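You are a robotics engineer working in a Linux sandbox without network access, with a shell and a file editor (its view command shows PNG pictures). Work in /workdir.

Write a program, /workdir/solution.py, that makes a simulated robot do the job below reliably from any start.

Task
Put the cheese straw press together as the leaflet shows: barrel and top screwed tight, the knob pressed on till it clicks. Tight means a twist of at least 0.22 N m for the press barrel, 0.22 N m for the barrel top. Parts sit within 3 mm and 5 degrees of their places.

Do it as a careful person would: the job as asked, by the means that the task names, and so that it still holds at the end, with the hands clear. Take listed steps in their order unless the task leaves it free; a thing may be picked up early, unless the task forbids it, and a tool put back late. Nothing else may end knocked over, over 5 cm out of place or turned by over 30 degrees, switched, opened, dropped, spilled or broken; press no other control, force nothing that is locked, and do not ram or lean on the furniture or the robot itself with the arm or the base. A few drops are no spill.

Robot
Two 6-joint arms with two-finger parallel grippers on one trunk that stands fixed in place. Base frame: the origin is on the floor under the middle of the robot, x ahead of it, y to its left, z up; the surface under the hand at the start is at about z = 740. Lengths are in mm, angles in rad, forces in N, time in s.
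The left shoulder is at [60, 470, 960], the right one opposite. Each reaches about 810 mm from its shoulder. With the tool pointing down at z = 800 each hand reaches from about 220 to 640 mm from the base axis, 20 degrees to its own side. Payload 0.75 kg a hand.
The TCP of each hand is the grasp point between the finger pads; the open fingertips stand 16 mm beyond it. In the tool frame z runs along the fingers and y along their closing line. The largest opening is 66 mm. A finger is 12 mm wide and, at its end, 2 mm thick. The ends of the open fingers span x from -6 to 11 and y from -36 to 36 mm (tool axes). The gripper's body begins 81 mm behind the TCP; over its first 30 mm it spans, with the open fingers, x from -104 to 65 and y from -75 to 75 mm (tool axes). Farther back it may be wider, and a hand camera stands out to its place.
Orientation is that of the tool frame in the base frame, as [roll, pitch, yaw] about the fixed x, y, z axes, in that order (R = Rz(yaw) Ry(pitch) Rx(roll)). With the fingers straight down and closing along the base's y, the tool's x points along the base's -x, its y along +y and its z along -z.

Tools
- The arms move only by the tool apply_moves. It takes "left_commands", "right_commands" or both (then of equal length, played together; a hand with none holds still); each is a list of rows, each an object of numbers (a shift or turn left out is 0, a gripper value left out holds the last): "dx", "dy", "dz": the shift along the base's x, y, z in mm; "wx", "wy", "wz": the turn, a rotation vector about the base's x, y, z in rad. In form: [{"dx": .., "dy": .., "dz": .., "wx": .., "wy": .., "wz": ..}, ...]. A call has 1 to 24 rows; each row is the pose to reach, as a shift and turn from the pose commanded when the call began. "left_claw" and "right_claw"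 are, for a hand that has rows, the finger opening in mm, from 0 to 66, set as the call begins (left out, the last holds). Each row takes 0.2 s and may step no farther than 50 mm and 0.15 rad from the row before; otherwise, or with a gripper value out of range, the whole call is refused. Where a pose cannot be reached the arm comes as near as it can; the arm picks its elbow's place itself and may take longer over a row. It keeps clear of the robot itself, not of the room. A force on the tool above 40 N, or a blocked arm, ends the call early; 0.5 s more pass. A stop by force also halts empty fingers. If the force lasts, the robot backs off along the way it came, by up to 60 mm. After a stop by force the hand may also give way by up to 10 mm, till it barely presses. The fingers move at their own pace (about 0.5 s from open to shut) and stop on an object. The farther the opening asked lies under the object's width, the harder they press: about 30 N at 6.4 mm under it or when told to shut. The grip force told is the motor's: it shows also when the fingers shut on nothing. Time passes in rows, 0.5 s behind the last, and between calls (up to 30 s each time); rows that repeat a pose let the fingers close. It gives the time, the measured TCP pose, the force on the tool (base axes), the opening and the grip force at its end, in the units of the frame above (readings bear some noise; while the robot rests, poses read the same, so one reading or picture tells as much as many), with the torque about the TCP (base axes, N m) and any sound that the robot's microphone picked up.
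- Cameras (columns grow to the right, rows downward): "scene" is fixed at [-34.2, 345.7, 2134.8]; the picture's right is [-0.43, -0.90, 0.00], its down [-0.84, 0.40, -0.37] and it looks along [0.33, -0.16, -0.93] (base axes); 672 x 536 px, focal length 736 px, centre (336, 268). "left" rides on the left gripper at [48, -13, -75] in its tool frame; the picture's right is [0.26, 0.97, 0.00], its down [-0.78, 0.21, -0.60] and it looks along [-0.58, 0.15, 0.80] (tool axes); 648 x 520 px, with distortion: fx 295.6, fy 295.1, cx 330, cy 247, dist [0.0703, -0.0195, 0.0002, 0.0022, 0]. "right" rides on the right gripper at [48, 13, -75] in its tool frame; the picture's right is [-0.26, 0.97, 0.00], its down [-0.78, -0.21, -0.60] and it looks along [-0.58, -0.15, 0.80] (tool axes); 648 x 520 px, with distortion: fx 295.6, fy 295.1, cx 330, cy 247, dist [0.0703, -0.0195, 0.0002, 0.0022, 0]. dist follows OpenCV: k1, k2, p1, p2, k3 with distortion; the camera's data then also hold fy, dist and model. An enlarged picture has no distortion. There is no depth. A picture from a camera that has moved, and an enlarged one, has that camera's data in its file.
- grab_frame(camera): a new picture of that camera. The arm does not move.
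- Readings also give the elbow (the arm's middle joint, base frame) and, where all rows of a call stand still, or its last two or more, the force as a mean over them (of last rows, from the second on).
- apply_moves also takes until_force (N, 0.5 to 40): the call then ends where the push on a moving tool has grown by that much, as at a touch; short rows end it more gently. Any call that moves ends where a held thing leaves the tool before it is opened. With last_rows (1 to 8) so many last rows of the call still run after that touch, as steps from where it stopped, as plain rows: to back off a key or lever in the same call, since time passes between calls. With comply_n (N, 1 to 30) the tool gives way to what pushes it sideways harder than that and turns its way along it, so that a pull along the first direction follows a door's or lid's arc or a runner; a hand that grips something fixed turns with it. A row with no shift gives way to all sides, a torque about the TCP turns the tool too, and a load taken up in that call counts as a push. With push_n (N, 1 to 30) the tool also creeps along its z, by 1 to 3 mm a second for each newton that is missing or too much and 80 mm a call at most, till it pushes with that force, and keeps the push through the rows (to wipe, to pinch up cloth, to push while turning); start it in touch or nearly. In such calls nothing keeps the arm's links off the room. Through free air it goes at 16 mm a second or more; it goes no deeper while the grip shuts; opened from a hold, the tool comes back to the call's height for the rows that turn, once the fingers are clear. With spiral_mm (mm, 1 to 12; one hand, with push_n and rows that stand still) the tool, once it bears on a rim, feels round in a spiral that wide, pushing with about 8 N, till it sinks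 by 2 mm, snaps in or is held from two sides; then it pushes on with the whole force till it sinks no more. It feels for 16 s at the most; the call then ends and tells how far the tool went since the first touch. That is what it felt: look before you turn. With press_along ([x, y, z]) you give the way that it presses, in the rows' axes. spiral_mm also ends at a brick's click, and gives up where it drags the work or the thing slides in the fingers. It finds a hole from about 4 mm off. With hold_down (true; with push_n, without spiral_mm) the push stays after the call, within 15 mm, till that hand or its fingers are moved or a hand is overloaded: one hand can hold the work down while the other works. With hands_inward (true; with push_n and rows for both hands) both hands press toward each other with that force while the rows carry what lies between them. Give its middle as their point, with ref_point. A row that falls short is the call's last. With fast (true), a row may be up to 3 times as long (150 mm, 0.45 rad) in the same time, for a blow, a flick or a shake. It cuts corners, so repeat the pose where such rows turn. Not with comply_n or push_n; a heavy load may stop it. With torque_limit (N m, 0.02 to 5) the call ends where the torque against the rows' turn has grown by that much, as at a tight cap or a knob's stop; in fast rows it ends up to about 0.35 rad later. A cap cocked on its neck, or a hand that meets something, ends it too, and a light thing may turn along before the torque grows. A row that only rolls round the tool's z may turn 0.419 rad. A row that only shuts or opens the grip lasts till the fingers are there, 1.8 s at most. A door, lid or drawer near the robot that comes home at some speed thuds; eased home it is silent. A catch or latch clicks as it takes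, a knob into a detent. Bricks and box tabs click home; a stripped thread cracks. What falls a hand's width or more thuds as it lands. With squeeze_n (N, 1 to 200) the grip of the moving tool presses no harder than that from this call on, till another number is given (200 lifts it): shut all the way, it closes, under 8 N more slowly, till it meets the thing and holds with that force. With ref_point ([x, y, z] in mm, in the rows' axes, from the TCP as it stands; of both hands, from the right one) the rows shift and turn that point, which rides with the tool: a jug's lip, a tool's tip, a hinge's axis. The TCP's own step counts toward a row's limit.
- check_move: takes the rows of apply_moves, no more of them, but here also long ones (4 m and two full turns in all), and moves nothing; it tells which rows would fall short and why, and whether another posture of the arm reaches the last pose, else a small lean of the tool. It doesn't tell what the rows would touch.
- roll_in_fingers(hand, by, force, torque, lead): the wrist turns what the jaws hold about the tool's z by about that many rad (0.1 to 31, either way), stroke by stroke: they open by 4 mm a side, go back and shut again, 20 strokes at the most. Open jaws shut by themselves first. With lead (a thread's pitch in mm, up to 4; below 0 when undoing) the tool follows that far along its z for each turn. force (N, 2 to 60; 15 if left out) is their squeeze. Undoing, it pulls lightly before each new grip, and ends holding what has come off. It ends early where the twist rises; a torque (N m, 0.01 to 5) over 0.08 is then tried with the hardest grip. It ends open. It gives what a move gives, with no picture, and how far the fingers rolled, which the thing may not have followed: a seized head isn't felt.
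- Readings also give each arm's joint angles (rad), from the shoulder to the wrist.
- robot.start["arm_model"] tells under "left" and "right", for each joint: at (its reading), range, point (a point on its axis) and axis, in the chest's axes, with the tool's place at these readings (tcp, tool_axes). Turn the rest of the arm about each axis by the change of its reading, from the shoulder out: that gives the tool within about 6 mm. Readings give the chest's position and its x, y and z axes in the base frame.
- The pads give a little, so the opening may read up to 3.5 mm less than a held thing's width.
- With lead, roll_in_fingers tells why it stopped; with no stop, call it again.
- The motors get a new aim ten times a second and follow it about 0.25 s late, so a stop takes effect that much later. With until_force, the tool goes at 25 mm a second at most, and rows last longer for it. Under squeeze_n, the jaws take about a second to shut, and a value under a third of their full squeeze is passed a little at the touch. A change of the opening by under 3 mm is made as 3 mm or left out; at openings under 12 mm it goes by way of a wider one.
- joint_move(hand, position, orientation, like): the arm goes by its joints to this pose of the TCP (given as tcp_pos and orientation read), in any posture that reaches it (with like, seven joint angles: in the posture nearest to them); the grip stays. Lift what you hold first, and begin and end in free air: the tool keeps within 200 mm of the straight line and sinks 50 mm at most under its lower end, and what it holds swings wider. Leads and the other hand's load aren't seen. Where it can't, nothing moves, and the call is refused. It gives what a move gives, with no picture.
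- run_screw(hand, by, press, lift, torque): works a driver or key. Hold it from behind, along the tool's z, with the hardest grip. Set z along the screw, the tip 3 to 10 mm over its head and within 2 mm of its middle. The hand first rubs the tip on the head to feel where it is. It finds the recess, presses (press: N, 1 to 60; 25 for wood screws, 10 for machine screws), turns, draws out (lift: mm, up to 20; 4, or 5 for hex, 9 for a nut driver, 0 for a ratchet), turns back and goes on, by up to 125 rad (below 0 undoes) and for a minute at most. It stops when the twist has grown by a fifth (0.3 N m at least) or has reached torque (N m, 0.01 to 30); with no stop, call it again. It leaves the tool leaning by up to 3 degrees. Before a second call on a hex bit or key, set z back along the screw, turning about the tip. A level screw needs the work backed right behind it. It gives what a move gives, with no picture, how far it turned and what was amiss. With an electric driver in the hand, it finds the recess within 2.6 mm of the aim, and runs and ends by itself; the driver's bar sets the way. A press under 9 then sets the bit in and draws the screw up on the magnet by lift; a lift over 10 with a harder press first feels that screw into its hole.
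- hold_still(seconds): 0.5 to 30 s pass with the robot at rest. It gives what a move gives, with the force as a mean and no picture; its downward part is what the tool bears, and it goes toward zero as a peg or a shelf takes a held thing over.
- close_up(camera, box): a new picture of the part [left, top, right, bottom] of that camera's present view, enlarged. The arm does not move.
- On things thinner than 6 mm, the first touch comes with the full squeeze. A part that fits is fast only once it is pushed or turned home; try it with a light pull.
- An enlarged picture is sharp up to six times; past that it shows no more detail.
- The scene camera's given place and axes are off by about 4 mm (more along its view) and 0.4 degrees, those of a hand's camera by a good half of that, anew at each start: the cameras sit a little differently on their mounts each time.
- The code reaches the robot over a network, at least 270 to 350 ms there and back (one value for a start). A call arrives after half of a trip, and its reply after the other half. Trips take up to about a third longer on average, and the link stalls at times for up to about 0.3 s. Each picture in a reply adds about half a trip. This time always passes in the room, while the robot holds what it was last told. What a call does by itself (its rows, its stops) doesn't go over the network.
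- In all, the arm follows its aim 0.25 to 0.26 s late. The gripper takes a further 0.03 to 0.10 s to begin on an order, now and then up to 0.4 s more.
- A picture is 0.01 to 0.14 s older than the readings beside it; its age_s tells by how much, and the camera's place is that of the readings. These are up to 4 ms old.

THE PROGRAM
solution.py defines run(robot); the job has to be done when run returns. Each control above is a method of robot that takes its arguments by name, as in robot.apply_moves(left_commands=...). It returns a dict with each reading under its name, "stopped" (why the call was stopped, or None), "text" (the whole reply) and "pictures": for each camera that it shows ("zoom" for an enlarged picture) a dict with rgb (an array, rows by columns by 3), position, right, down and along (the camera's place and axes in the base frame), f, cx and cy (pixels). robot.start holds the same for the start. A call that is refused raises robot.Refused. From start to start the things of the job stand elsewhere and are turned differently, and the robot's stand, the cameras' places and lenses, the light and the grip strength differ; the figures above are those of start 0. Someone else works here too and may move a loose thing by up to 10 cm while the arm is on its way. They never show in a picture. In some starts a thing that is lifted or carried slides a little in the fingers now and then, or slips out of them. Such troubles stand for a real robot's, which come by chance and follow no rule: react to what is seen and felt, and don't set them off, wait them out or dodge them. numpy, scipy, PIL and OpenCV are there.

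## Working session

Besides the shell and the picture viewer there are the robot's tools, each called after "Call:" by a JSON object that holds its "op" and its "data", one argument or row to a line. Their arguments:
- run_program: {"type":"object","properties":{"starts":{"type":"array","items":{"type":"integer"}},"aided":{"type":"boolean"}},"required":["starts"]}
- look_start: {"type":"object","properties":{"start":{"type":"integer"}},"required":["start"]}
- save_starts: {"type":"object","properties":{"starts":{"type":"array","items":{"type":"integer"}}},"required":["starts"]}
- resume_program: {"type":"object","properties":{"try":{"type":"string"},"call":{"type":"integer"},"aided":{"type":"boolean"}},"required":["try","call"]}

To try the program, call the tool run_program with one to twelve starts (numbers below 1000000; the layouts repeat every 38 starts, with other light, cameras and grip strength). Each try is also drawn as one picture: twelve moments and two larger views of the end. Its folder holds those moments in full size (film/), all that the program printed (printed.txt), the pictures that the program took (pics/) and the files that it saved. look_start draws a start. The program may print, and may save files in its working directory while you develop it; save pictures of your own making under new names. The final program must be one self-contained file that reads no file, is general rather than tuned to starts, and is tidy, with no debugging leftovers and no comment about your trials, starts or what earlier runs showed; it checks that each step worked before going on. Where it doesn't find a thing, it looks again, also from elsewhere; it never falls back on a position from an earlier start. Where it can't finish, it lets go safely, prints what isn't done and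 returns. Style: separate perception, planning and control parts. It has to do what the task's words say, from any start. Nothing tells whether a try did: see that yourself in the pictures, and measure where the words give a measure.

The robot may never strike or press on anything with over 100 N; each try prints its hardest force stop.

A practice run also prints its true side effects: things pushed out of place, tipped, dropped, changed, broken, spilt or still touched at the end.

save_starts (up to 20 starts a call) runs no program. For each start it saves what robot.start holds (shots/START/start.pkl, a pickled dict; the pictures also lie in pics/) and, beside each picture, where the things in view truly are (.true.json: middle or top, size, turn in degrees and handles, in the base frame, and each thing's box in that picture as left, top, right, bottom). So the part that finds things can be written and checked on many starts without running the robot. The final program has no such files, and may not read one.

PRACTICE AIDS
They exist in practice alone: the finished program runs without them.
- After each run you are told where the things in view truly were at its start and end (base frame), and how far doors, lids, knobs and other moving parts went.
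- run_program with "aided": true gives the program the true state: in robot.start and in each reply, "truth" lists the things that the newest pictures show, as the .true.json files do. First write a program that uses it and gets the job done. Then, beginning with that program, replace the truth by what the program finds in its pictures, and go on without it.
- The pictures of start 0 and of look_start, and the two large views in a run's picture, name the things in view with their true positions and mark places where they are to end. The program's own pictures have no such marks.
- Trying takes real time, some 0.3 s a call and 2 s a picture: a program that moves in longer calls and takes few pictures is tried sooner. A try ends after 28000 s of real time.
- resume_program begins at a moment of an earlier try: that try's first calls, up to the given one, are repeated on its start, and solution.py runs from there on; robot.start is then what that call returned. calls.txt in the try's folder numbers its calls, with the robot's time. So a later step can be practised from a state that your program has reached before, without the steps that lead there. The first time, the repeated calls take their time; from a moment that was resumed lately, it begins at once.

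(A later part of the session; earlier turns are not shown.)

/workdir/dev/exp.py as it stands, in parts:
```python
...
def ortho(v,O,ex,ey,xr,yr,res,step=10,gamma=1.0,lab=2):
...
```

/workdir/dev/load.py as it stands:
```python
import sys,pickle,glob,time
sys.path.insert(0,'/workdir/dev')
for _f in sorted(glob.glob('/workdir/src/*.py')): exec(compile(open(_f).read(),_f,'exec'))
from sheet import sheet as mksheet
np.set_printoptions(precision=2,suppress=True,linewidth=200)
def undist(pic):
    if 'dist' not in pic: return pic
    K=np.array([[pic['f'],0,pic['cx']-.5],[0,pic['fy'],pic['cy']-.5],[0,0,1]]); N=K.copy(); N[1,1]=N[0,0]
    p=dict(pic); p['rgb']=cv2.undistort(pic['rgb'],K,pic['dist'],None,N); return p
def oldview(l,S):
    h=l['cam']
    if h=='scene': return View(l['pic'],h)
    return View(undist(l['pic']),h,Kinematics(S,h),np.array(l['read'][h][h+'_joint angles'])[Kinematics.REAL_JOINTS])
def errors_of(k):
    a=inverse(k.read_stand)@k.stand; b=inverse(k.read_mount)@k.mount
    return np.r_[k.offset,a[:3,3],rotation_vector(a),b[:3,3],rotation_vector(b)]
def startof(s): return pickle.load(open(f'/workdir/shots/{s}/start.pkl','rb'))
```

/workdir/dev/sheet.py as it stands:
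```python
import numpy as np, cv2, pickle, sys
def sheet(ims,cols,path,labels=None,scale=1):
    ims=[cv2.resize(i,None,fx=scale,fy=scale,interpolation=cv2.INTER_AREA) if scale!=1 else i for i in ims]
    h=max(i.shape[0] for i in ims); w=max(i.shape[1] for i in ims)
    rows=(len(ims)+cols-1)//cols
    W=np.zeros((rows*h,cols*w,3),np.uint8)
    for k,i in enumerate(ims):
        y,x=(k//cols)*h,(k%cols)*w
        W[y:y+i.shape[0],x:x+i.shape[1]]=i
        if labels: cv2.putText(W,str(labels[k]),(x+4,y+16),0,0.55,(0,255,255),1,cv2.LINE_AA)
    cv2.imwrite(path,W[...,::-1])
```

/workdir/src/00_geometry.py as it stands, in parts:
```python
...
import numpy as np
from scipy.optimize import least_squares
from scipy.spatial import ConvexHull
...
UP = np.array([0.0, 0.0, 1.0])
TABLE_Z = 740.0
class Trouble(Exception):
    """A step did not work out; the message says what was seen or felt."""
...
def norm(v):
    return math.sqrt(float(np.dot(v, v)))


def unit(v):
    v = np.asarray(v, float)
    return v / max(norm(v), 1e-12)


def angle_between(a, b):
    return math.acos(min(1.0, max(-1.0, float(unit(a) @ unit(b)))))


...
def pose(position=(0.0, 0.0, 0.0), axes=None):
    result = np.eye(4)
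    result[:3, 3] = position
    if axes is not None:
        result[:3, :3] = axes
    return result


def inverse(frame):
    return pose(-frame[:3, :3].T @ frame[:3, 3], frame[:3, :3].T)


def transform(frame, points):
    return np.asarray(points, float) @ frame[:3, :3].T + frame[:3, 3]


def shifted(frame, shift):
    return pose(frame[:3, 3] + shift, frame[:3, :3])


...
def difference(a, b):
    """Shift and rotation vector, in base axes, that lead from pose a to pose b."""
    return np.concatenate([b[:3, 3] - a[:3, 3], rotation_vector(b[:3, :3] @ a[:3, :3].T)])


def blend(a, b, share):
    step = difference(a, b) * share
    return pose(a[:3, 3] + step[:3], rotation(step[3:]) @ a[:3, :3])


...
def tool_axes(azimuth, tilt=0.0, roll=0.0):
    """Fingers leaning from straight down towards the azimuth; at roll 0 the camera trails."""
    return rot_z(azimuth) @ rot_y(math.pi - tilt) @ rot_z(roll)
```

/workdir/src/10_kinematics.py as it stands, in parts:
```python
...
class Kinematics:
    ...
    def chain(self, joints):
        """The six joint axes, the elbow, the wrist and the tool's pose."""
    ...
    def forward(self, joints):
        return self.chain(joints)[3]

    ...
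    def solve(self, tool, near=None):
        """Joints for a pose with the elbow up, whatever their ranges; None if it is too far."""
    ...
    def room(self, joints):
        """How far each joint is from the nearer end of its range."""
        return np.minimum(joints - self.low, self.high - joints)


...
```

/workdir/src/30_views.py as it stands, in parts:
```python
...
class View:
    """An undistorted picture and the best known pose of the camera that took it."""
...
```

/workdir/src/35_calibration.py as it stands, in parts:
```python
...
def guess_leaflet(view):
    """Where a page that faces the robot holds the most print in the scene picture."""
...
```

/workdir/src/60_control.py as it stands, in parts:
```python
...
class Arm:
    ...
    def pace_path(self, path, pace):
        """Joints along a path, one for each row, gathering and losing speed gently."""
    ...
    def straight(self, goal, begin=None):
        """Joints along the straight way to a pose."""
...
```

```bash
cd /workdir; cat runs/005_start0/solution.py; cat runs/019_start0/solution.py; python - <<'E'
import json
for s in range(20):
    import glob
    T={}
    for f in glob.glob(f'/workdir/shots/{s}/pics/*.true.json'):
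        for t in json.load(open(f))['things']: T[t['name']+(str(t['centre'][1]>200) if 'board' in t['name'] else '')]=t
    print(s,len(T),' '.join('%s(%d,%d,%d,t%d)'%(n.split()[-1][:4],*t['centre'],t['tilt']) for n,t in sorted(T.items()) if 'board' not in n), T['leaflet']['yaw'] if 'leaflet' in T else None)
E
```

```text
import sys; sys.path.insert(0,'/workdir/dev')
from lib0 import *
def run(robot):
    t0=time.time(); print('t0',t0)
    L=Arm(robot,'left'); Rr=Arm(robot,'right'); arms=(L,Rr)
    T=truth(robot.start); rng=np.random.default_rng(1)
    sc=robot.start['pictures']['scene']
    park={'left':np.array([-0.9,-0.5,1.9,0,1.6,0]),'right':np.array([-0.9,-0.5,1.9,0,1.6,0])}
    for A in arms:
        A.line([A.p[0],A.p[1],1080]); jmove(A,park[A.hand]); print(A.p)
    shot(robot,'scene',tag='scene',arms=arms)
    lf=np.array(T['leaflet']['centre'])
    c=proj(sc,lf); h=230*sc['f']/((lf-sc['position'])@sc['along'])
    shot(robot,'scene',[max(0,c[0]-h*1.25),max(0,c[1]-h),min(671,c[0]+h*1.25),min(535,c[1]+h)],tag='leaflet',arms=arms)
    for A in arms:
        al=np.array([-0.58,0.15 if A is L else -0.15,0.8]); n=0
        while n<30:
            p=np.array([rng.uniform(300,600),rng.uniform(-100,600) if A is L else rng.uniform(-350,150),rng.uniform(960,1080)])
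            if p[0]>lf[0]-170: continue
            R=tool(rng.uniform(-np.pi,np.pi),rng.uniform(0,1.1),rng.uniform(-np.pi,np.pi))
            q=ik(A.hand,p,R)
            if q is None or q[4]<0.4 or abs(q[3])>1.5 or abs(q[5])>2.6: continue
            cp=p+R@[48,0,-75]; d=lf-cp; dn=np.linalg.norm(d)
            if (R@al)@d/dn<0.88 or dn>560: continue
            dl=R.T@d/dn
            jmove(A,q); n+=1
            shot(robot,A.hand,tag='cal',arms=arms)
            if n%5==0:
                jmove(A,q+rng.choice([-1,1],6)*0.06); jmove(A,q); shot(robot,A.hand,tag='cal2',arms=arms)
        jmove(A,park[A.hand])
    save(); print('t1',time.time())
import sys; sys.path.insert(0,'/workdir/dev')
from exp import *
def run(robot):
    rig,L,R=resume(robot,0); truth(rig,'left'); G=L.tool
    L.aim=L.joints+np.array([-1,-6,5,-1,-6,4])*1e-3
    C=tpos(rig,'barrel')*[1,1,0]+[0,0,820]
    d=C-R.kin.shoulder; az=math.atan2(d[1],d[0])
    for roll in (0,np.pi):
        ax=tool_axes(az,1.5,roll); print(ax[:,0],R.kin.solve(pose(C,ax)))
    ax=tool_axes(az,1.5,np.pi if tool_axes(az,1.5)[2,0]>0 else 0); H=pose(C-ax@[2.5,0,9],ax)
    R.set_claw(66); P=shifted(H,-ax[:,2]*130+[0,0,60]); print(R.kin.solve(P)); q=R.kin.solve(shifted(P,[0,0,100]),np.array([0,0,0,0,-1,0.])); go(R,q); print(q,R.joints); R.glide(P); R.glide(shifted(H,-ax[:,2]*60)); rep(R,'near',H)
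    shot(rig,'side','right'); shot(rig,'side','right',C+[0,0,90],50)
    sink(L,G,'top','plunger',[-5,-10,-14,-18,-25,-40,-47,-50,-53,-56])
    shot(rig,'side','right',C+[0,0,70],50)
    R.glide(H,SLOW); rep(R,'at',H); R.set_claw(0); R.set_claw(0); rep(R,'hold',H); truth(rig,'left'); print(tr_s(rig,'barrel','top')); shot(rig,'side','right'); shot(rig,'s','scene',C,200)
    screw(L,'top',5,8,9,0.3,'barrel')
    rep(R,'hold',H); print(tr_s(rig,'yoke','plunger'))
0 11 top(392,252,748,t0) yoke(393,593,755,t0) leaf(800,235,873,t0) knob(569,-10,765,t0) plun(382,-104,832,t0) barr(573,252,795,t0) ring(461,154,758,t0) die(545,423,756,t0) coll(383,134,749,t0) -81.0
1 9 top(370,-117,758,t0) yoke(334,137,745,t0) knob(586,48,755,t0) plun(619,-193,822,t0) barr(570,495,805,t0) ring(491,119,758,t0) die(445,43,746,t0) coll(306,-229,759,t0) None
2 9 top(593,94,748,t0) yoke(376,312,745,t0) knob(369,18,765,t0) plun(541,-223,832,t0) barr(609,396,805,t0) ring(534,206,758,t0) die(377,172,746,t0) coll(311,-107,759,t0) None
3 9 top(291,23,757,t18) yoke(316,519,755,t0) knob(452,-215,765,t0) plun(516,-204,832,t0) barr(487,549,805,t0) ring(410,214,758,t0) die(452,340,746,t0) coll(471,72,749,t0) None
4 11 top(315,-28,758,t0) yoke(523,299,745,t0) leaf(744,226,873,t0) knob(506,31,765,t0) plun(372,-275,753,t96) barr(297,514,805,t0) ring(413,281,758,t0) die(487,584,756,t0) coll(476,-163,759,t0) -94.0
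5 11 top(291,104,748,t0) yoke(464,507,755,t0) leaf(708,160,873,t0) knob(441,62,755,t180) plun(346,-58,832,t0) barr(363,323,805,t0) ring(390,113,758,t0) die(514,196,746,t0) coll(497,-130,759,t0) -84.0
6 9 top(532,-36,758,t0) yoke(321,659,755,t0) knob(385,224,755,t0) plun(490,191,822,t0) barr(328,396,795,t0) ring(496,293,758,t0) die(440,498,756,t0) coll(534,86,759,t0) None
7 9 top(615,-236,756,t15) yoke(541,462,755,t0) knob(660,59,755,t0) plun(616,-89,832,t0) barr(426,637,805,t0) ring(513,159,758,t0) die(440,332,746,t0) coll(338,-143,759,t0) None
8 10 top(553,-32,754,t12) yoke(523,488,755,t0) knob(332,-225,765,t0) plun(416,105,772,t81) barr(324,397,805,t0) ring(446,182,758,t0) die(311,80,746,t0) coll(531,113,749,t0) None
9 10 top(316,-240,758,t0) yoke(435,609,753,t10) knob(491,-265,765,t0) plun(558,92,822,t0) barr(331,253,795,t0) ring(476,105,758,t0) die(589,375,756,t0) coll(394,61,749,t0) None
10 9 top(485,-208,758,t0) yoke(471,621,754,t9) knob(530,-124,765,t0) plun(701,-83,753,t96) barr(597,564,805,t0) ring(475,160,758,t0) die(604,199,746,t0) coll(327,121,749,t0) None
11 9 top(431,-46,755,t14) yoke(338,302,755,t0) knob(416,-321,755,t0) plun(714,-249,753,t96) barr(642,350,766,t88) ring(496,71,758,t0) die(406,197,751,t13) coll(347,-129,759,t0) None
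12 10 top(551,84,748,t0) yoke(471,184,745,t0) knob(502,-205,765,t0) plun(457,3,822,t0) barr(321,434,805,t0) ring(435,97,758,t0) die(531,338,756,t0) coll(417,-145,759,t0) None
13 10 top(548,267,748,t0) yoke(462,660,755,t0) knob(417,144,755,t0) plun(391,-289,753,t96) barr(340,338,795,t0) ring(435,250,758,t0) die(331,196,746,t0) coll(443,83,749,t0) None
14 9 top(354,-108,758,t0) yoke(560,469,755,t0) knob(525,60,755,t0) plun(421,95,822,t0) barr(359,317,795,t0) ring(465,195,758,t0) die(504,331,746,t0) coll(559,-91,759,t0) None
15 10 top(615,113,748,t0) yoke(393,436,755,t0) knob(609,-140,765,t0) plun(430,-168,832,t0) barr(275,168,766,t88) ring(452,58,758,t0) die(283,311,756,t0) coll(408,-51,749,t0) None
16 9 top(360,32,748,t0) yoke(395,554,753,t16) knob(307,-91,765,t0) plun(466,-213,832,t0) barr(595,289,766,t88) ring(426,109,758,t0) die(517,214,746,t0) coll(593,-258,752,t90) None
17 11 top(531,358,748,t0) yoke(519,518,755,t0) leaf(755,318,873,t0) knob(360,120,765,t0) plun(289,-54,832,t0) barr(460,739,805,t0) ring(421,280,758,t0) die(329,642,756,t0) coll(536,124,754,t35) -86.0
18 11 top(349,72,748,t0) yoke(412,488,755,t0) leaf(770,162,873,t0) knob(518,-238,765,t0) plun(607,-55,832,t0) barr(598,227,795,t0) ring(441,119,758,t0) die(464,335,756,t0) coll(569,78,749,t0) -84.0
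19 9 top(307,117,748,t0) yoke(479,412,755,t0) knob(341,-153,765,t0) plun(550,-108,832,t0) barr(575,267,795,t0) ring(416,160,758,t0) die(354,323,746,t0) coll(404,-216,759,t0) None
```

```bash
cd /workdir; python - <<'E'
import sys; sys.path.insert(0,'dev')
from load import *
mksheet([startof(s)['pictures']['scene']['rgb'] for s in range(20)],5,'pics/a.png',list(range(20)),0.58)
E
```

```text
(no output)
```

View /workdir/pics/a.png

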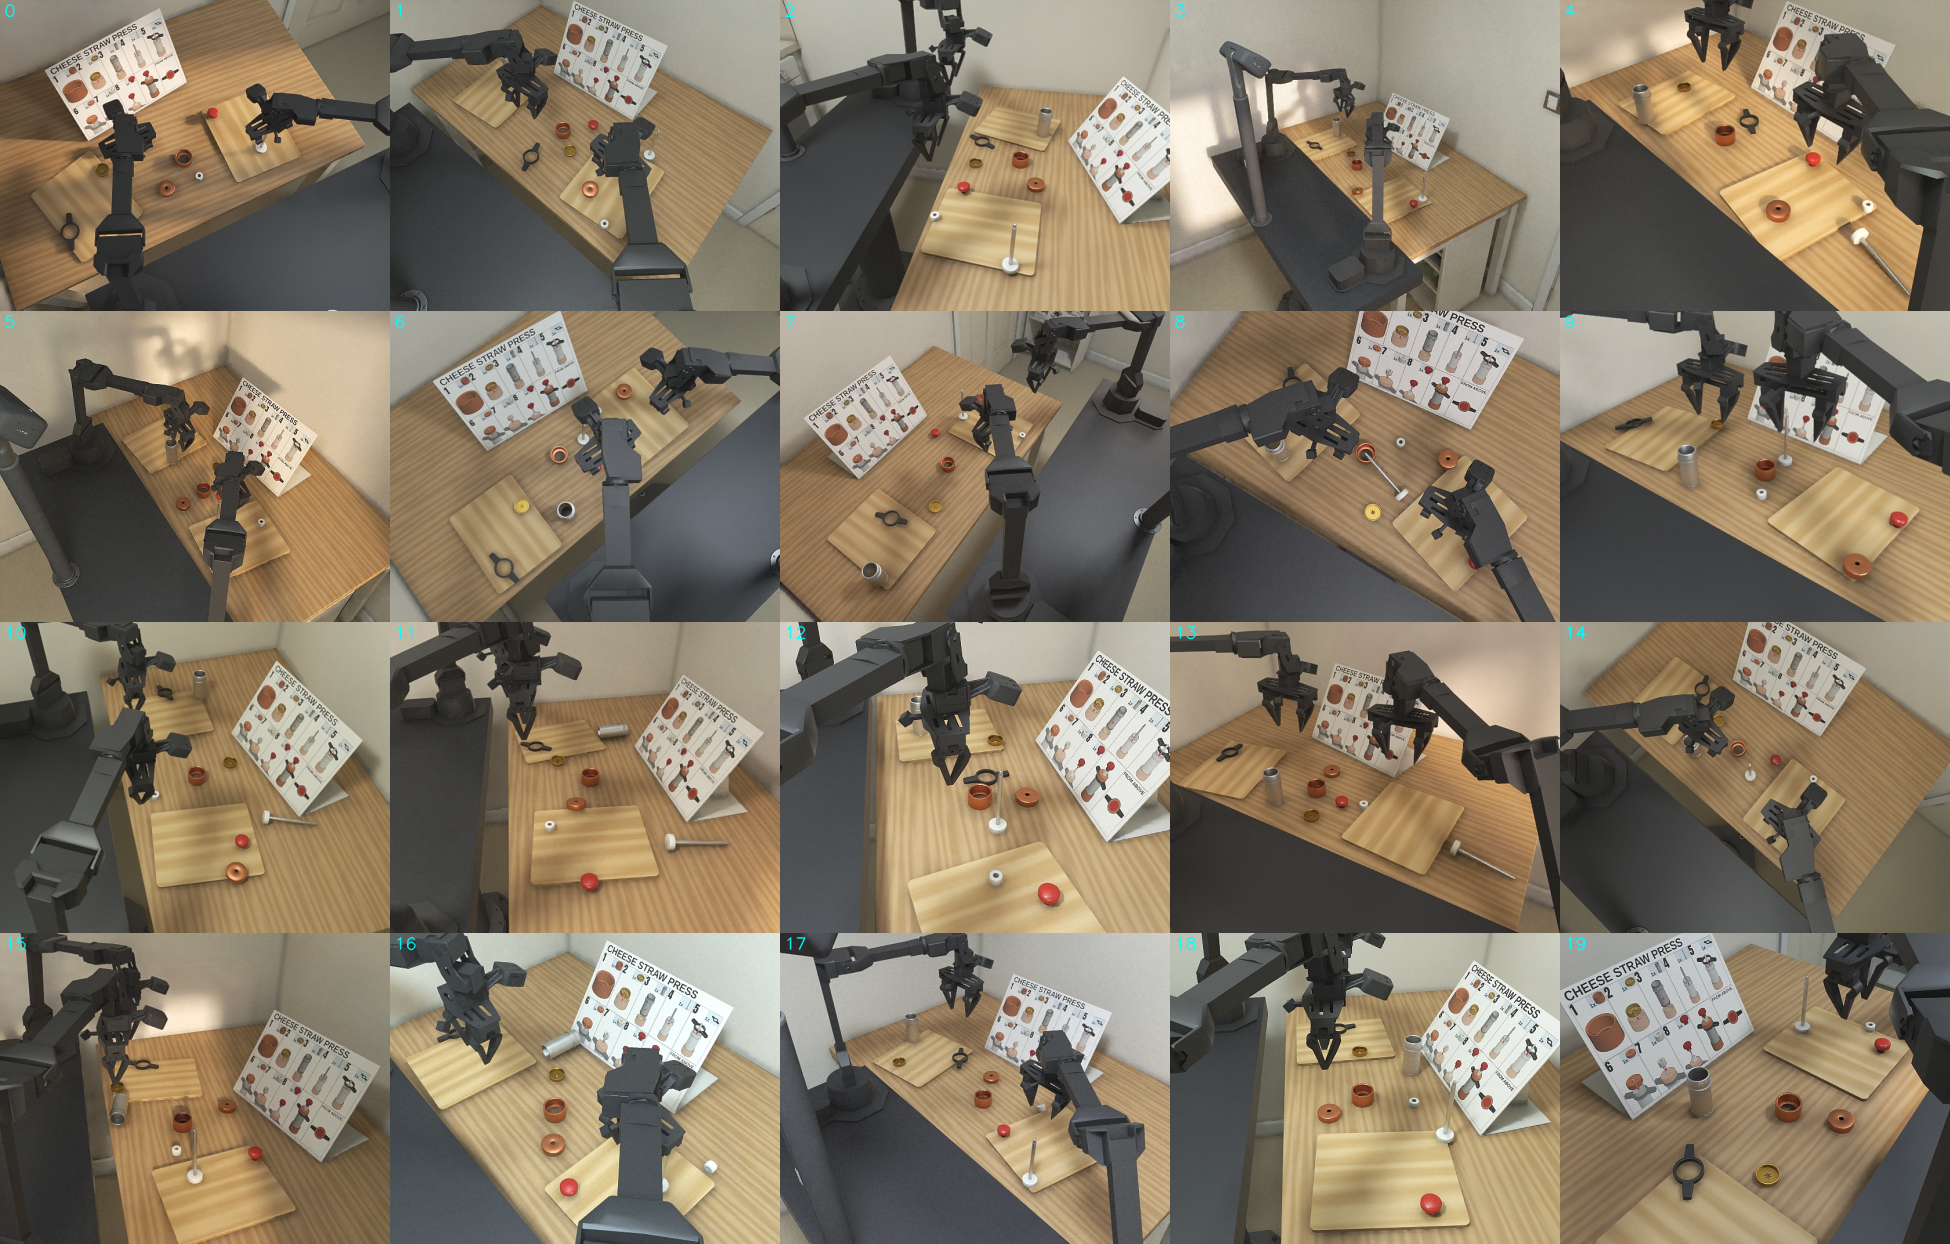

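```bash
cd /workdir; python - <<'E'
import sys; sys.path.insert(0,'dev')
from exp import *
ims=[];SS=(0,1,2,3,5,7,10,11,13,14,15,17)
for s in SS:
    v=View(startof(s)['pictures']['scene'],'scene')
    ims.append(ortho(v,np.array([0,0,740.]),np.array([0,-1,0.]),np.array([1,0,0.]),(-1200,800),(100,1200),0.32,step=100,lab=2))
mksheet(ims,3,'pics/a.png',SS)
E
```

```text
(no output)
```

View /workdir/pics/a.png

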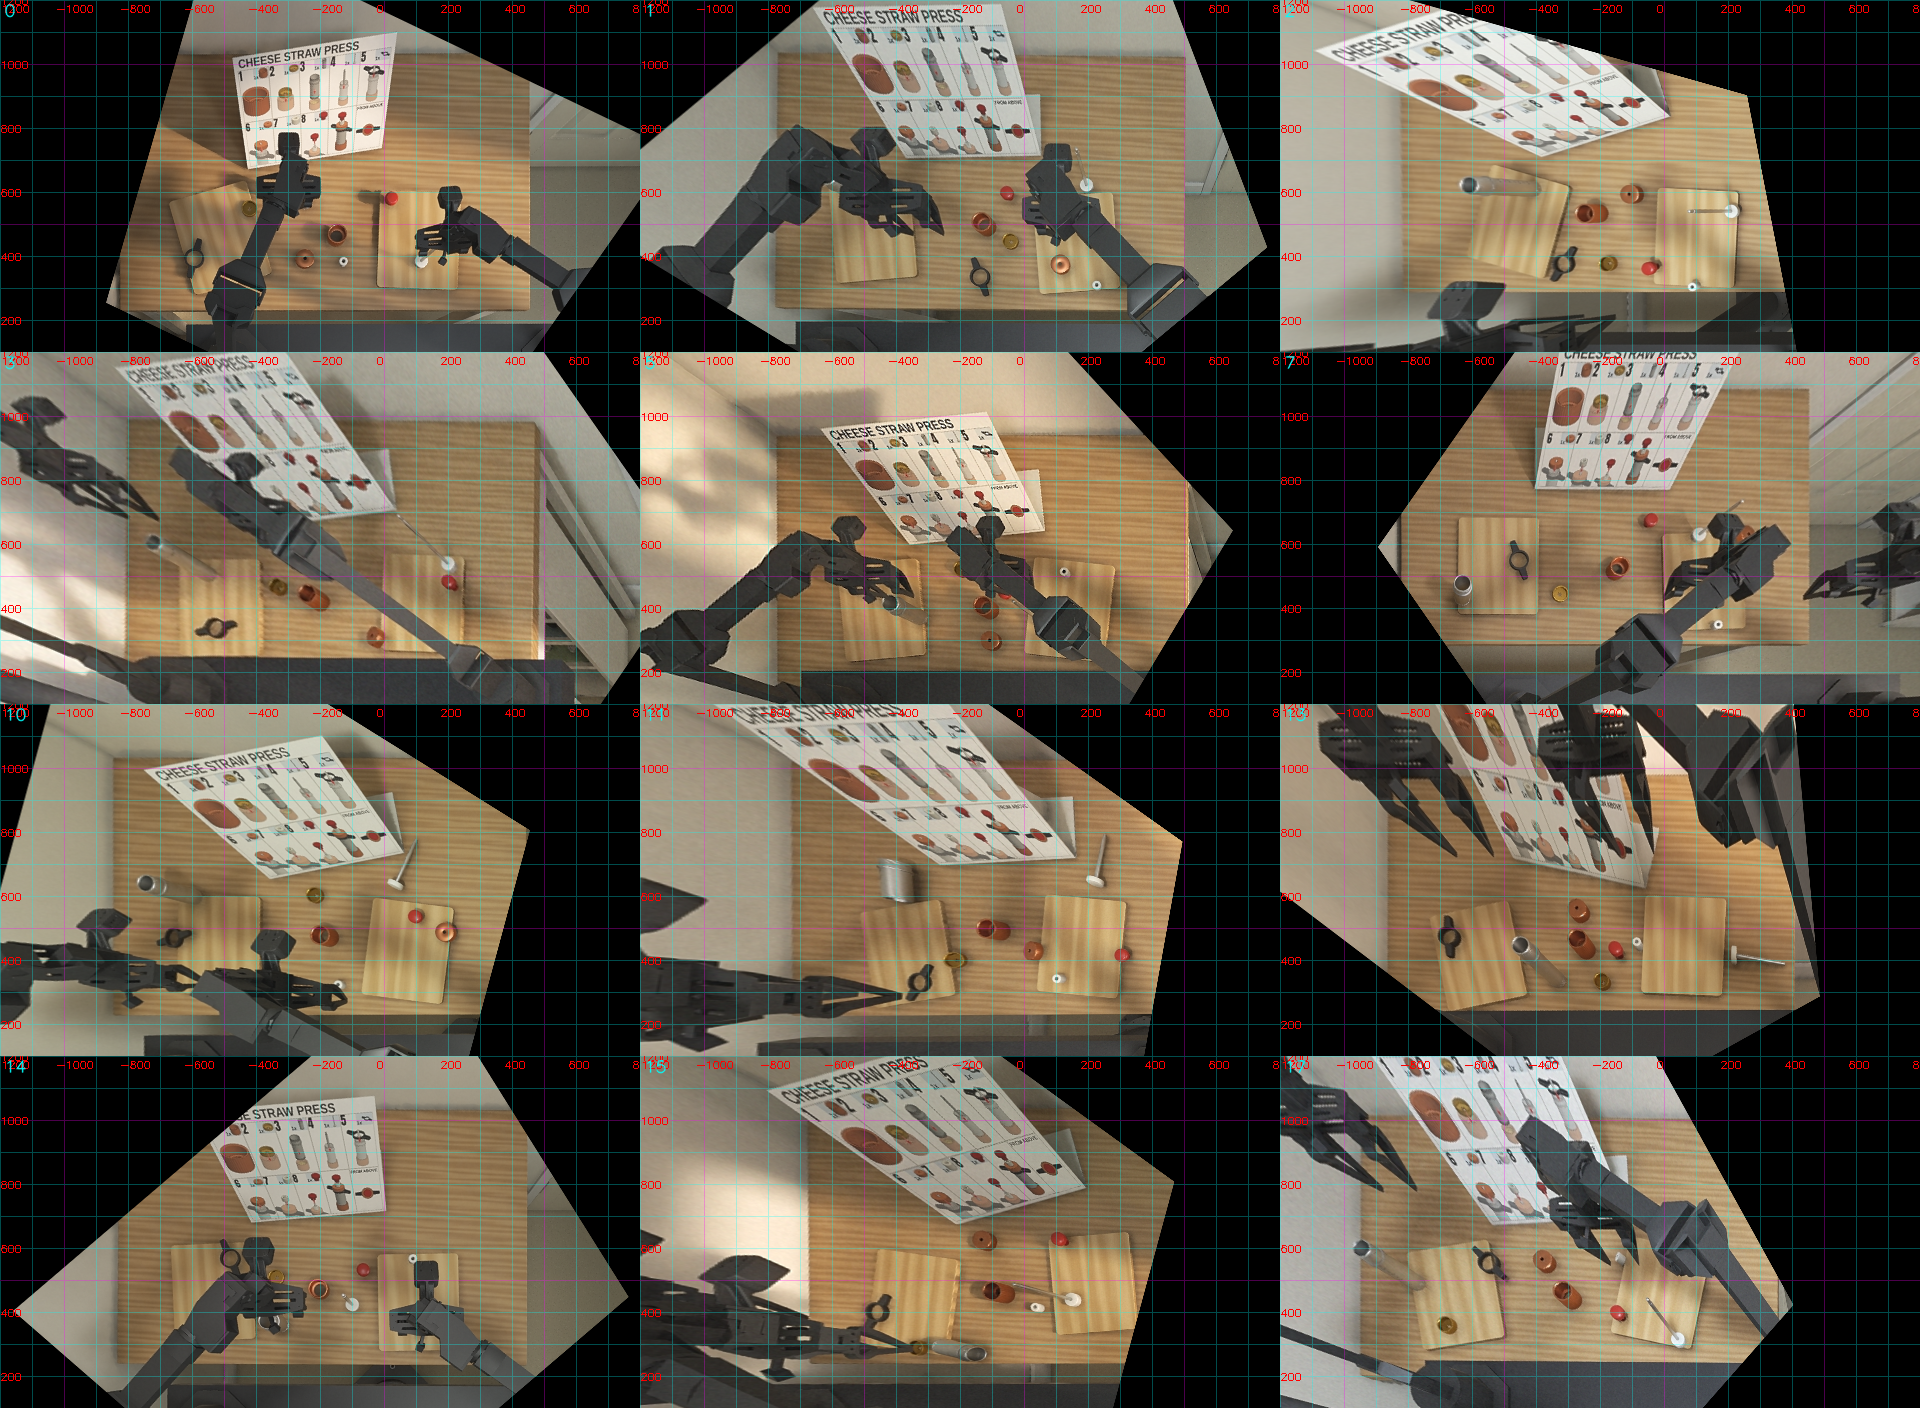

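```bash
cd /workdir
cat > src/20_shapes.py <<'E'
# ======================================================================================
# Models: the parts, the hands and the room
# ======================================================================================

class Block:
    """A box, given by the pose of its middle and its size."""

    def __init__(self, frame, size):
        self.frame, self.half = frame, np.asarray(size, float) / 2.0

    @staticmethod
    def between(low, high):
        return Block(pose(np.add(low, high) / 2.0), np.subtract(high, low))

    def distance(self, points):
        return box_distance(np.abs(transform(inverse(self.frame), points)) - self.half)

    def hides(self, points, eye):
        eye = transform(inverse(self.frame), eye)
        rays = transform(inverse(self.frame), points) - eye + 1e-9
        cuts = (np.array([-self.half, self.half]) - eye) / rays[..., None, :]
        enter, leave = cuts.min(axis=-2).max(axis=-1), cuts.max(axis=-2).min(axis=-1)
        return (enter < leave) & (enter < 0.998) & (leave > 0.0)


def box_distance(beyond):
    return np.linalg.norm(np.maximum(beyond, 0.0), axis=-1) + np.minimum(beyond.max(axis=-1), 0.0)


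class Shape:
    """A part that is round about its z axis, with its foot at z = 0.

    The profile is its cut, as (radius, height) corners walked anticlockwise.  Drums (radius, from,
    to) hold it for clearance.  Wings are the corners of a flat arm along +x, mirrored to -x.
    """

    def __init__(self, name, profile, drums=None, wings=None):
        self.name = name
        self.corners = np.array(profile, float)
        self.sides = np.roll(self.corners, -1, axis=0) - self.corners
        self.normals = self.sides[:, ::-1] * [1.0, -1.0] / np.linalg.norm(self.sides, axis=1)[:, None]
        self.radius, self.height = self.corners.max(axis=0)
        self.drums = np.array(drums or [(self.radius, 0.0, self.height)], float)
        self.wings = None if wings is None else np.array(wings, float)
        self.span = self.radius if wings is None else self.wings[:, 0].max()
        self.size = math.hypot(self.span, self.height / 2.0)
        self.rims = self._rims()

    def _rims(self):
        """Points on its outermost edges."""
        turns = np.linspace(0.0, 2 * math.pi, 16, endpoint=False)
        rims = [np.c_[radius * np.cos(turns), radius * np.sin(turns), np.full(16, z)][::1 if radius > 10 else 4]
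                for radius, low, high in self.drums for z in np.linspace(low, high, 2 + int((high - low) / 25.0))]
        if self.wings is not None:
            rims += [np.c_[self.wings * side, np.full(len(self.wings), z)] for side in (1, -1) for z in (0, self.height)]
        return np.vstack(rims)

    def wing_block(self):
        return Block(pose([0.0, 0.0, self.height / 2.0]), [*(2.0 * self.wings.max(axis=0)), self.height])

    def distance(self, points):
        radial = np.hypot(points[..., 0], points[..., 1])
        gaps = [box_distance(np.stack([radial - radius, np.abs(points[..., 2] - (low + high) / 2) - (high - low) / 2], -1))
                for radius, low, high in self.drums]
        if self.wings is not None:
            gaps.append(self.wing_block().distance(points))
        return np.min(gaps, axis=0)


SHAPES = {shape.name: shape for shape in (
    Shape("ring", [(25, 0), (29.5, 0), (29.5, 36), (25, 36), (25, 13), (18, 13), (18, 9.5), (25, 9.5)]),
    Shape("die", [(0, 0), (22.8, 0), (23.8, 1), (23.8, 12), (21, 12), (21, 2), (0, 2)]),
    Shape("barrel", [(21, 0), (24, 0), (24, 84.5), (27.5, 84.5), (27.5, 88.5), (24, 88.5), (24, 110), (21, 110)],
          drums=[(24.3, 0, 110), (27.5, 84.5, 88.5)]),
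    Shape("plunger", [(0, 0), (20, 0), (20, 10), (5, 10), (5, 153), (4, 153), (4, 164), (0, 164)],
          drums=[(20, 0, 10), (5, 10, 164)]),
    Shape("yoke", [(25, 0), (30, 0), (30, 10), (25, 10)], wings=[(28, -10), (62, -7), (62, 7), (28, 10)]),
    Shape("top", [(25, 0), (29, 0), (29, 15.5), (27.5, 17), (5.5, 17), (5.5, 11.5), (25, 11.5)]),
    Shape("collar", [(6, 0), (12, 0), (13, 1), (13, 17), (12, 18), (6, 18)]),
    Shape("knob", [(4, 0), (11, 0), (11, 16), (20, 18), (20, 25), (14, 30), (0, 30), (0, 11), (4, 11)],
          drums=[(11, 0, 17), (20, 17, 30)]),
)}


class Part:
    """A shape and the pose of its foot, which is None while it has not been found."""

    def __init__(self, shape, frame=None):
        self.shape, self.name, self.frame = shape, shape.name, frame

    def at(self, height):
        return self.frame[:3, 3] + self.frame[:3, 2] * height

    @property
    def middle(self):
        return self.at(self.shape.height / 2.0)

    @property
    def rims(self):
        return transform(self.frame, self.shape.rims)

    @property
    def tilt(self):
        return angle_between(self.frame[:3, 2], UP)

    def distance(self, points):
        return self.shape.distance(transform(inverse(self.frame), points))


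FINGERTIP = 16.0
PAD = np.array([2.5, 0.0, 9.0])
FINGER_BALLS = np.array([(x, y, z, radius) for xs, y, z, radius in (
    ((-1, 3, 7), 1, 15, 1.2), ((-3.5, 2, 7.5), 3.5, 8, 2.5), ((-5.5, 1, 8), 6, 0, 4), ((-8, 8.5), 9, -10, 6),
    ((-11, 9), 12.5, -22, 8.5), ((-15, 0, 13), 15.5, -36, 10.5), ((-17, 0, 16), 17.5, -50, 12),
    ((-11, 11), 18, -66, 12)) for x in xs], float)
BODY_BALLS = np.array([(x, y, -90, 12) for x in (-10, 10) for y in (-63, -38, -13, 13, 38, 63)]
                      + [(x, y, z, 17) for x in (-94, -72) for y in (-12, 12) for z in (-105, -124)]
                      + [(-28, 0, -105, 22), (0, 0, -108, 24), (32, 0, -112, 16), (0, 0, -150, 42), (0, 0, -195, 45)],
                      float)


def hand_balls(hand, opening):
    """Balls (x, y, z, radius) in the tool frame that fill the fingers, the gripper and its camera."""
    finger = FINGER_BALLS + [0.0, opening / 2.0, 0.0, 0.0]
    camera = [50.0, -13.0 if hand == "left" else 13.0, -84.0, 20.0]
    return np.vstack([finger, finger * [1, -1, 1, 1], BODY_BALLS, camera])


def moved_balls(frame, balls):
    return np.c_[transform(frame, balls[:, :3]), balls[:, 3]]


def arm_balls(kin, joints, balls):
    """The balls of the base and upper arm, those of the forearm, and the hand's, in the base frame."""
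    _, elbow, wrist, tool = kin.chain(joints)
    upper = [(*(kin.shoulder - 70.0 * UP), 85.0)] + [(*(kin.shoulder + (elbow - kin.shoulder) * share), 48.0)
                                                     for share in (0.0, 0.25, 0.5, 0.75, 1.0)]
    fore = [(*(elbow + (wrist - elbow) * share), 40.0) for share in (0.2, 0.4, 0.6, 0.8)]
    return np.array(upper), np.array(fore), moved_balls(tool, balls)


class Balls:
    """An obstacle made of balls."""

    def __init__(self, balls):
        self.balls = balls

    def distance(self, points):
        return (cdist(points.reshape(-1, 3), self.balls[:, :3]) - self.balls[:, 3]).min(axis=1).reshape(points.shape[:-1])

    def hides(self, points, eye):
        rays = points - eye
        length = np.linalg.norm(rays, axis=-1, keepdims=True)
        centres = self.balls[:, :3] - eye
        along = (rays / length) @ centres.T
        near = np.sum(centres ** 2, axis=1) - along ** 2 < self.balls[:, 3] ** 2
        return np.any(near & (along > 0.0) & (along < length), axis=-1)


BOARD_SIZE = np.array([250.0, 300.0, 10.0])
TABLE_LENGTH, TABLE_DEPTH = 1300.0, 800.0
PLATFORM = Block.between([-240.0, -605.0, 700.0], [185.0, 605.0, 835.0])
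POLE = Block.between([-260.0, -60.0, 700.0], [-60.0, 60.0, 2000.0])


class World:
    """What is known of the table and the things on it; what is not known yet counts as filled."""

    def __init__(self):
        self.parts = {name: Part(shape) for name, shape in SHAPES.items()}
        self.boards = []
        self.leaflet = None
        self.table_front, self.table_left = 200.0, 660.0
        self.surveyed = False

    def furniture(self):
        blocks = [Block.between([-2e3, -2e3, 0.0], [2e3, 2e3, TABLE_Z]), PLATFORM, POLE,
                  Block.between([-2e3, self.table_left + 5.0, 0.0], [2e3, 3e3, 3e3])] + self.boards
        if self.leaflet is not None:
            blocks.append(self.leaflet)
        if not self.surveyed:
            blocks += [Block.between([190.0, -2e3, 0.0], [2e3, 2e3, 920.0]),
                       Block.between([660.0, -200.0, 0.0], [2e3, 2e3, 1010.0])]
        return blocks

    def obstacles(self, but=()):
        return self.furniture() + [part for part in self.parts.values() if part.frame is not None and part not in but]

    def floor_at(self, point):
        """The height of the table, or of the board that lies there."""
        level = np.array([point[0], point[1], TABLE_Z + 5.0])
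        return TABLE_Z + BOARD_SIZE[2] * any(board.distance(level) < 0.0 for board in self.boards)


E
sed -i 's/^from scipy.optimize import least_squares$/from scipy.spatial.distance import cdist/; /^from scipy.spatial import ConvexHull$/d' src/00_geometry.py
cat > src/50_routes.py <<'E'
# ======================================================================================
# Planning: clearance, routes and places to look from
# ======================================================================================

SIGHT = unit([-0.3, 0.0, 0.95])
WRIST_GAP = 0.3


class Space:
    """The room that one arm, with what it holds, has among given obstacles."""

    def __init__(self, arm, obstacles, opening=None, load=None):
        self.kin, self.obstacles = arm.kin, obstacles
        self.balls = hand_balls(arm.hand, arm.opening if opening is None else opening)
        if load is not None:
            self.balls = np.vstack([self.balls, np.c_[load, np.zeros(len(load))]])

    def clearance(self, path):
        """The smallest gap, for each set of joints on a path."""
        upper, fore, hand = map(np.array, zip(*(arm_balls(self.kin, q, self.balls) for q in path)))
        balls = np.concatenate([upper[:, 3:], fore, hand], axis=1)
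        gaps = [(obstacle.distance(balls[..., :3]) - balls[..., 3]).min(axis=1) for obstacle in self.obstacles]
        own = np.linalg.norm(hand[:, :, None, :3] - upper[:, None, :, :3], axis=-1)
        gaps.append((own - hand[:, :, None, 3] - upper[:, None, :, 3]).min(axis=(1, 2)))
        return np.min(gaps, axis=0)

    def is_free(self, path, margin):
        """Whether a path keeps the margin, which may be less only on the way from and to its ends."""
        tips = np.array([self.kin.forward(q)[:3, 3] for q in path])
        gaps = self.clearance(path)
        ramps = [gaps[end] - 1.5 + 0.2 * np.linalg.norm(tips - tips[end], axis=1) for end in (0, -1)]
        return bool(np.all(gaps >= np.minimum(margin, np.minimum(*ramps))))


def postures(kin, tool, near):
    """The usable ways to reach a pose, the one nearest to given joints first."""
    found = []
    for side in (1.0, -1.0):
        joints = kin.solve(tool, np.array([0.0, 0.0, 0.0, 0.0, side, 0.0]))
        if (joints is not None and kin.room(joints).min() > 0.06 and joints[2] > 0.42
                and abs(joints[4]) > WRIST_GAP and abs(joints[3]) < 2.0):
            found.append(joints)
    return sorted(found, key=lambda joints: travel_cost(near, joints))


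def travel_cost(a, b):
    return float(np.abs(a - b) @ [1.0, 1.0, 1.0, 0.6, 0.6, 0.25]) + 2.0 * (a[4] * b[4] < 0)


def straight_path(kin, begin, goal):
    """Joints along the straight way from given joints to a pose; None where the arm cannot follow it."""
    first = kin.forward(begin)
    step = difference(first, goal)
    count = int(max(norm(step[:3]) / 10.0, norm(step[3:]) / 0.06)) + 1
    path = [begin]
    for k in range(count):
        joints = kin.solve(blend(first, goal, (k + 1) / count), path[-1])
        if joints is None or kin.room(joints).min() < 0.0 or np.abs(joints - path[-1]).max() > 0.3:
            return None
        path.append(joints)
    return path[1:]


def joint_path(begin, end):
    """Even steps between two sets of joints; the wrist does not roll while it is nearly straight."""
    count = int(np.max(np.abs(end - begin) / [0.04, 0.04, 0.05, 0.1, 0.08, 0.15])) + 1
    path = np.linspace(begin, end, count + 1)[1:]
    bent = np.abs(path[:, 4]) > WRIST_GAP - 0.05
    if bent.any():
        path[:, [3, 5]] = begin[[3, 5]] + np.outer(np.cumsum(bent) / bent.sum(), (end - begin)[[3, 5]])
    return list(path)


def raised(kin, joints, rise):
    """A path that goes up by so much, drawing in towards the shoulder where the reach asks for it."""
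    if rise == 0.0:
        return []
    tool = kin.forward(joints)
    inward = unit((kin.shoulder - tool[:3, 3]) * [1.0, 1.0, 0.0])
    for share in (0.0, 0.3, 0.7):
        path = straight_path(kin, joints, shifted(tool, rise * (UP + share * inward)))
        if path is not None and path[-1][2] > min(0.35, joints[2]):
            return path
    return None


def plan_route(space, begin, end, margin=28.0):
    """A free path between two sets of joints: the lowest one that goes up, across and down."""
    kin = space.kin
    rises = sorted(itertools.product((0.0, 40.0, 90.0, 160.0, 240.0), repeat=2), key=sum)
    ups = {rise: raised(kin, begin, rise) for rise, _ in rises}
    downs = {rise: raised(kin, end, rise) for rise, _ in rises}
    detours = np.random.default_rng(0).normal(size=(8, 6)) * [0.3, 0.25, 0.25, 0.0, 0.0, 0.0] + [0, -0.45, 0.15, 0, 0, 0]
    for wanted in (margin, margin / 2.0):
        for detour in (None, *detours):
            for first, last in rises if detour is None else rises[::6]:
                if ups[first] is None or downs[last] is None:
                    continue
                head, tail = [begin] + ups[first], downs[last][::-1] + [end]
                stops = [head[-1], tail[0]]
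                if detour is not None:
                    stops.insert(1, np.clip((head[-1] + tail[0]) / 2.0 + detour, kin.low + 0.4, kin.high - 0.4))
                path = head + [q for a, b in zip(stops, stops[1:]) for q in joint_path(a, b)] + tail[1:]
                if space.is_free(path, wanted):
                    return path[1:]
    return None


def bearing(kin, point):
    return math.atan2(point[1] - kin.shoulder[1], point[0] - kin.shoulder[0])


def aimed_tool(kin, axes, target, distance):
    """The tool pose with these axes whose camera has the target in the part of its view that is free."""
    return pose(target - axes @ (SIGHT * distance + kin.mount[:3, 3]), axes)


def vantages(space, near, target, distance, tilts=(0.0, 0.25, 0.5, 0.75, -0.25), swings=(0.0, 0.5, -0.5, 1.0, -1.0)):
    """Free joints from which the hand's camera sees a target, the plainest first."""
    for swing, tilt in sorted(itertools.product(swings, tilts), key=lambda pair: abs(pair[0]) + abs(pair[1] - tilts[0])):
        axes = tool_axes(bearing(space.kin, target) + swing, tilt)
        for joints in postures(space.kin, aimed_tool(space.kin, axes, target, distance), near):
            if space.clearance([joints])[0] > 22.0:
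                yield joints


def leaflet_stations(space, sheet, count, seed):
    """Joints, as unlike each other as can be, from which the hand's camera sees the leaflet."""
    random = np.random.default_rng(seed)
    choices = []
    for _ in range(6000):
        target = transform(sheet, [random.uniform(-90.0, 90.0), random.uniform(110.0, 190.0), 0.0])
        axes = tool_axes(random.uniform(-1.3, 1.7), random.uniform(0.2, 1.5), random.uniform(-math.pi, math.pi))
        if (axes @ SIGHT) @ sheet[:3, 2] > -0.55:
            continue
        joints = space.kin.solve(aimed_tool(space.kin, axes, target, random.uniform(280.0, 540.0)))
        if (joints is not None and space.kin.room(joints).min() > 0.3 and joints[4] > 0.4 and abs(joints[3]) < 1.5
                and space.clearance([joints])[0] > 40.0):
            choices.append(joints)
            if len(choices) == 70:
                break
    if len(choices) < count:
        raise Trouble("there is no room to look at the leaflet")
    spots = np.array(choices) * [2.5, 2.0, 2.0, 1.2, 1.5, 0.6]
    chosen = [0]
    while len(chosen) < count:
        chosen.append(int(cdist(spots, spots[chosen]).min(axis=1).argmax()))
    return sorted((choices[k] for k in chosen), key=lambda joints: joints[5] - joints[3])


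def resting_joints(arm, obstacles, eye):
    """A folded posture off the table in which the arm hides least of it from the scene camera."""
    x, y, z = np.meshgrid(np.arange(280.0, 830.0, 60.0), np.arange(-350.0, 700.0, 60.0), (TABLE_Z, TABLE_Z + 150.0))
    watched = np.stack([x, y, z], axis=-1)[(z == TABLE_Z) | ((x > 680.0) & (y > -50.0) & (y < 520.0))]
    space = Space(arm, obstacles, 66.0)
    choices = [np.array([waist, lift, bend, 0.0, 1.55, 0.0]) for waist in (-0.9, -0.45, 0.0, 0.45)
               for lift, bend in ((-0.45, 1.95), (-0.6, 2.25))]
    choices = [joints for joints, gap in zip(choices, space.clearance(choices)) if gap > 25.0]
    return min(choices, key=lambda joints: 4.0 * joints[0] + np.sum(
        Balls(np.vstack(arm_balls(arm.kin, joints, space.balls))).hides(watched, eye)))


E
python - <<'E'
import sys; sys.path.insert(0,'/workdir/dev')
from load import *
class Rb: pass
for s in range(20):
    r=Rb(); r.start=startof(s); rig=Rig(r); W=World(); v=View(r.start['pictures']['scene'],'scene'); t=time.time()
    sh=guess_leaflet(v); out=[]
    for h,a in rig.arms.items():
        sp=Space(a,W.obstacles()); q=resting_joints(a,W.obstacles(),v.eye); st=leaflet_stations(sp,sh,10,0)
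        n=0; cur=a.joints
        for g in [q]+st+[q]:
            p=plan_route(sp,cur,g); cur=g
            n+= 1000 if p is None else len(a.pace_path(p,FAST))
        out.append((a.tool[:3,3].round(),round(sp.clearance([a.joints])[0]),q[:2],n))
    print(s,sh[:2,3],out,round(time.time()-t,1))
print(a.kin.forward(q)[:3,3]); print(np.array(st))
E
```

```text
0 [710. 238.] [(array([ 449.,  319., 1007.]), 70, array([-0.45, -0.6 ]), 266), (array([346., -74., 963.]), 26, array([-0.9 , -0.45]), 254)] 1.9
1 [710. 170.] [(array([ 343.,   90., 1045.]), 109, array([-0.45, -0.6 ]), 230), (array([ 362., -209.,  993.]), 57, array([-0.9 , -0.45]), 236)] 1.8
2 [740. 256.] [(array([ 313.,  166., 1073.]), 136, array([-0.45, -0.6 ]), 209), (array([ 333., -119., 1019.]), 82, array([-0.9 , -0.45]), 272)] 2.2
3 [680. 154.] [(array([ 349.,  231., 1090.]), 154, array([-0.45, -0.6 ]), 216), (array([345., -79., 998.]), 62, array([ 0.45, -0.6 ]), 241)] 2.0
4 [650. 232.] [(array([ 354.,  222., 1038.]), 101, array([-0.45, -0.6 ]), 204), (array([ 326., -138., 1003.]), 66, array([ 0. , -0.6]), 218)] 2.0
5 [620. 178.] [(array([ 317.,  159., 1042.]), 105, array([-0.45, -0.6 ]), 267), (array([ 337., -107.,  992.]), 55, array([-0.9 , -0.45]), 247)] 2.1
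6 [650. 266.] [(array([ 338.,  247., 1066.]), 129, array([-0.45, -0.6 ]), 203), (array([354.,  -2., 981.]), 44, array([-0.9 , -0.45]), 262)] 1.7
7 [770. 202.] [(array([ 334.,  118., 1001.]), 64, array([-0.45, -0.6 ]), 258), (array([ 323., -146., 1057.]), 121, array([-0.9 , -0.45]), 261)] 2.0
8 [650. 162.] [(array([ 351.,  228., 1047.]), 110, array([-0.45, -0.6 ]), 252), (array([346., -73., 963.]), 26, array([-0.9 , -0.45]), 261)] 2.0
9 [680. 102.] [(array([ 323.,  146., 1002.]), 65, array([-0.45, -0.6 ]), 260), (array([ 271., -102., 1074.]), 137, array([-0.45, -0.45]), 222)] 2.0
10 [680. 196.] [(array([ 306.,  179., 1077.]), 141, array([-0.45, -0.6 ]), 195), (array([ 269., -110., 1072.]), 136, array([-0.9 , -0.45]), 213)] 2.0
11 [710.  80.] [(array([ 282.,   67., 1078.]), 141, array([-0.45, -0.6 ]), 251), (array([ 315., -161., 1080.]), 143, array([-0.9 , -0.45]), 275)] 2.0
12 [650. 130.] [(array([ 355.,  220., 1036.]), 100, array([-0.45, -0.6 ]), 253), (array([ 338., -106., 1012.]), 76, array([-0.9 , -0.45]), 247)] 1.7
13 [680. 362.] [(array([ 343.,  239., 1033.]), 97, array([-0.45, -0.6 ]), 184), (array([ 349.,  -58., 1028.]), 91, array([-0.9 , -0.45]), 239)] 1.9
14 [680. 198.] [(array([ 365.,  204., 1043.]), 106, array([-0.45, -0.6 ]), 278), (array([ 334., -118., 1011.]), 75, array([-0.9 , -0.45]), 227)] 2.1
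15 [710.  80.] [(array([ 327.,  136., 1052.]), 115, array([-0.45, -0.6 ]), 248), (array([ 261., -126., 1086.]), 149, array([-0.9, -0.6]), 274)] 1.8
16 [650. 110.] [(array([ 268.,  111., 1074.]), 137, array([-0.45, -0.6 ]), 258), (array([ 362., -210.,  993.]), 57, array([-0.9 , -0.45]), 225)] 2.0
17 [680. 342.] [(array([ 391.,  352., 1076.]), 139, array([-0.45, -0.6 ]), 200), (array([353., -24., 962.]), 25, array([-0.45, -0.6 ]), 265)] 2.1
18 [680. 208.] [(array([ 393.,  213., 1011.]), 74, array([-0.45, -0.6 ]), 211), (array([ 346.,  -77., 1027.]), 90, array([-0.9 , -0.45]), 287)] 1.7
19 [680. 172.] [(array([ 312.,  168., 1079.]), 143, array([ 0.45, -0.45]), 233), (array([ 320., -151., 1031.]), 95, array([-0.9 , -0.45]), 247)] 1.9
[ 209.59 -658.51 1078.29]
[[ 0.75  0.45  0.77 -0.17  0.97 -2.32]
 [ 0.58  0.54  1.32  0.92  0.41 -0.81]
 [ 1.06  0.37  1.53 -1.47  0.52 -1.93]
 [ 0.31  0.74  0.82  1.14  1.18  0.76]
 [ 0.45  0.01  1.72  1.07  0.52  1.43]
 [ 0.74  0.2   1.17  0.13  0.9   1.38]
 [ 1.32  0.77  0.81 -0.95  1.35  0.81]
 [ 1.01  0.19  1.67 -0.7   0.58  1.13]
 [ 0.61  0.6   0.49  0.24  1.17  2.47]
 [ 1.    0.73  0.94 -0.52  0.49  1.79]]
```

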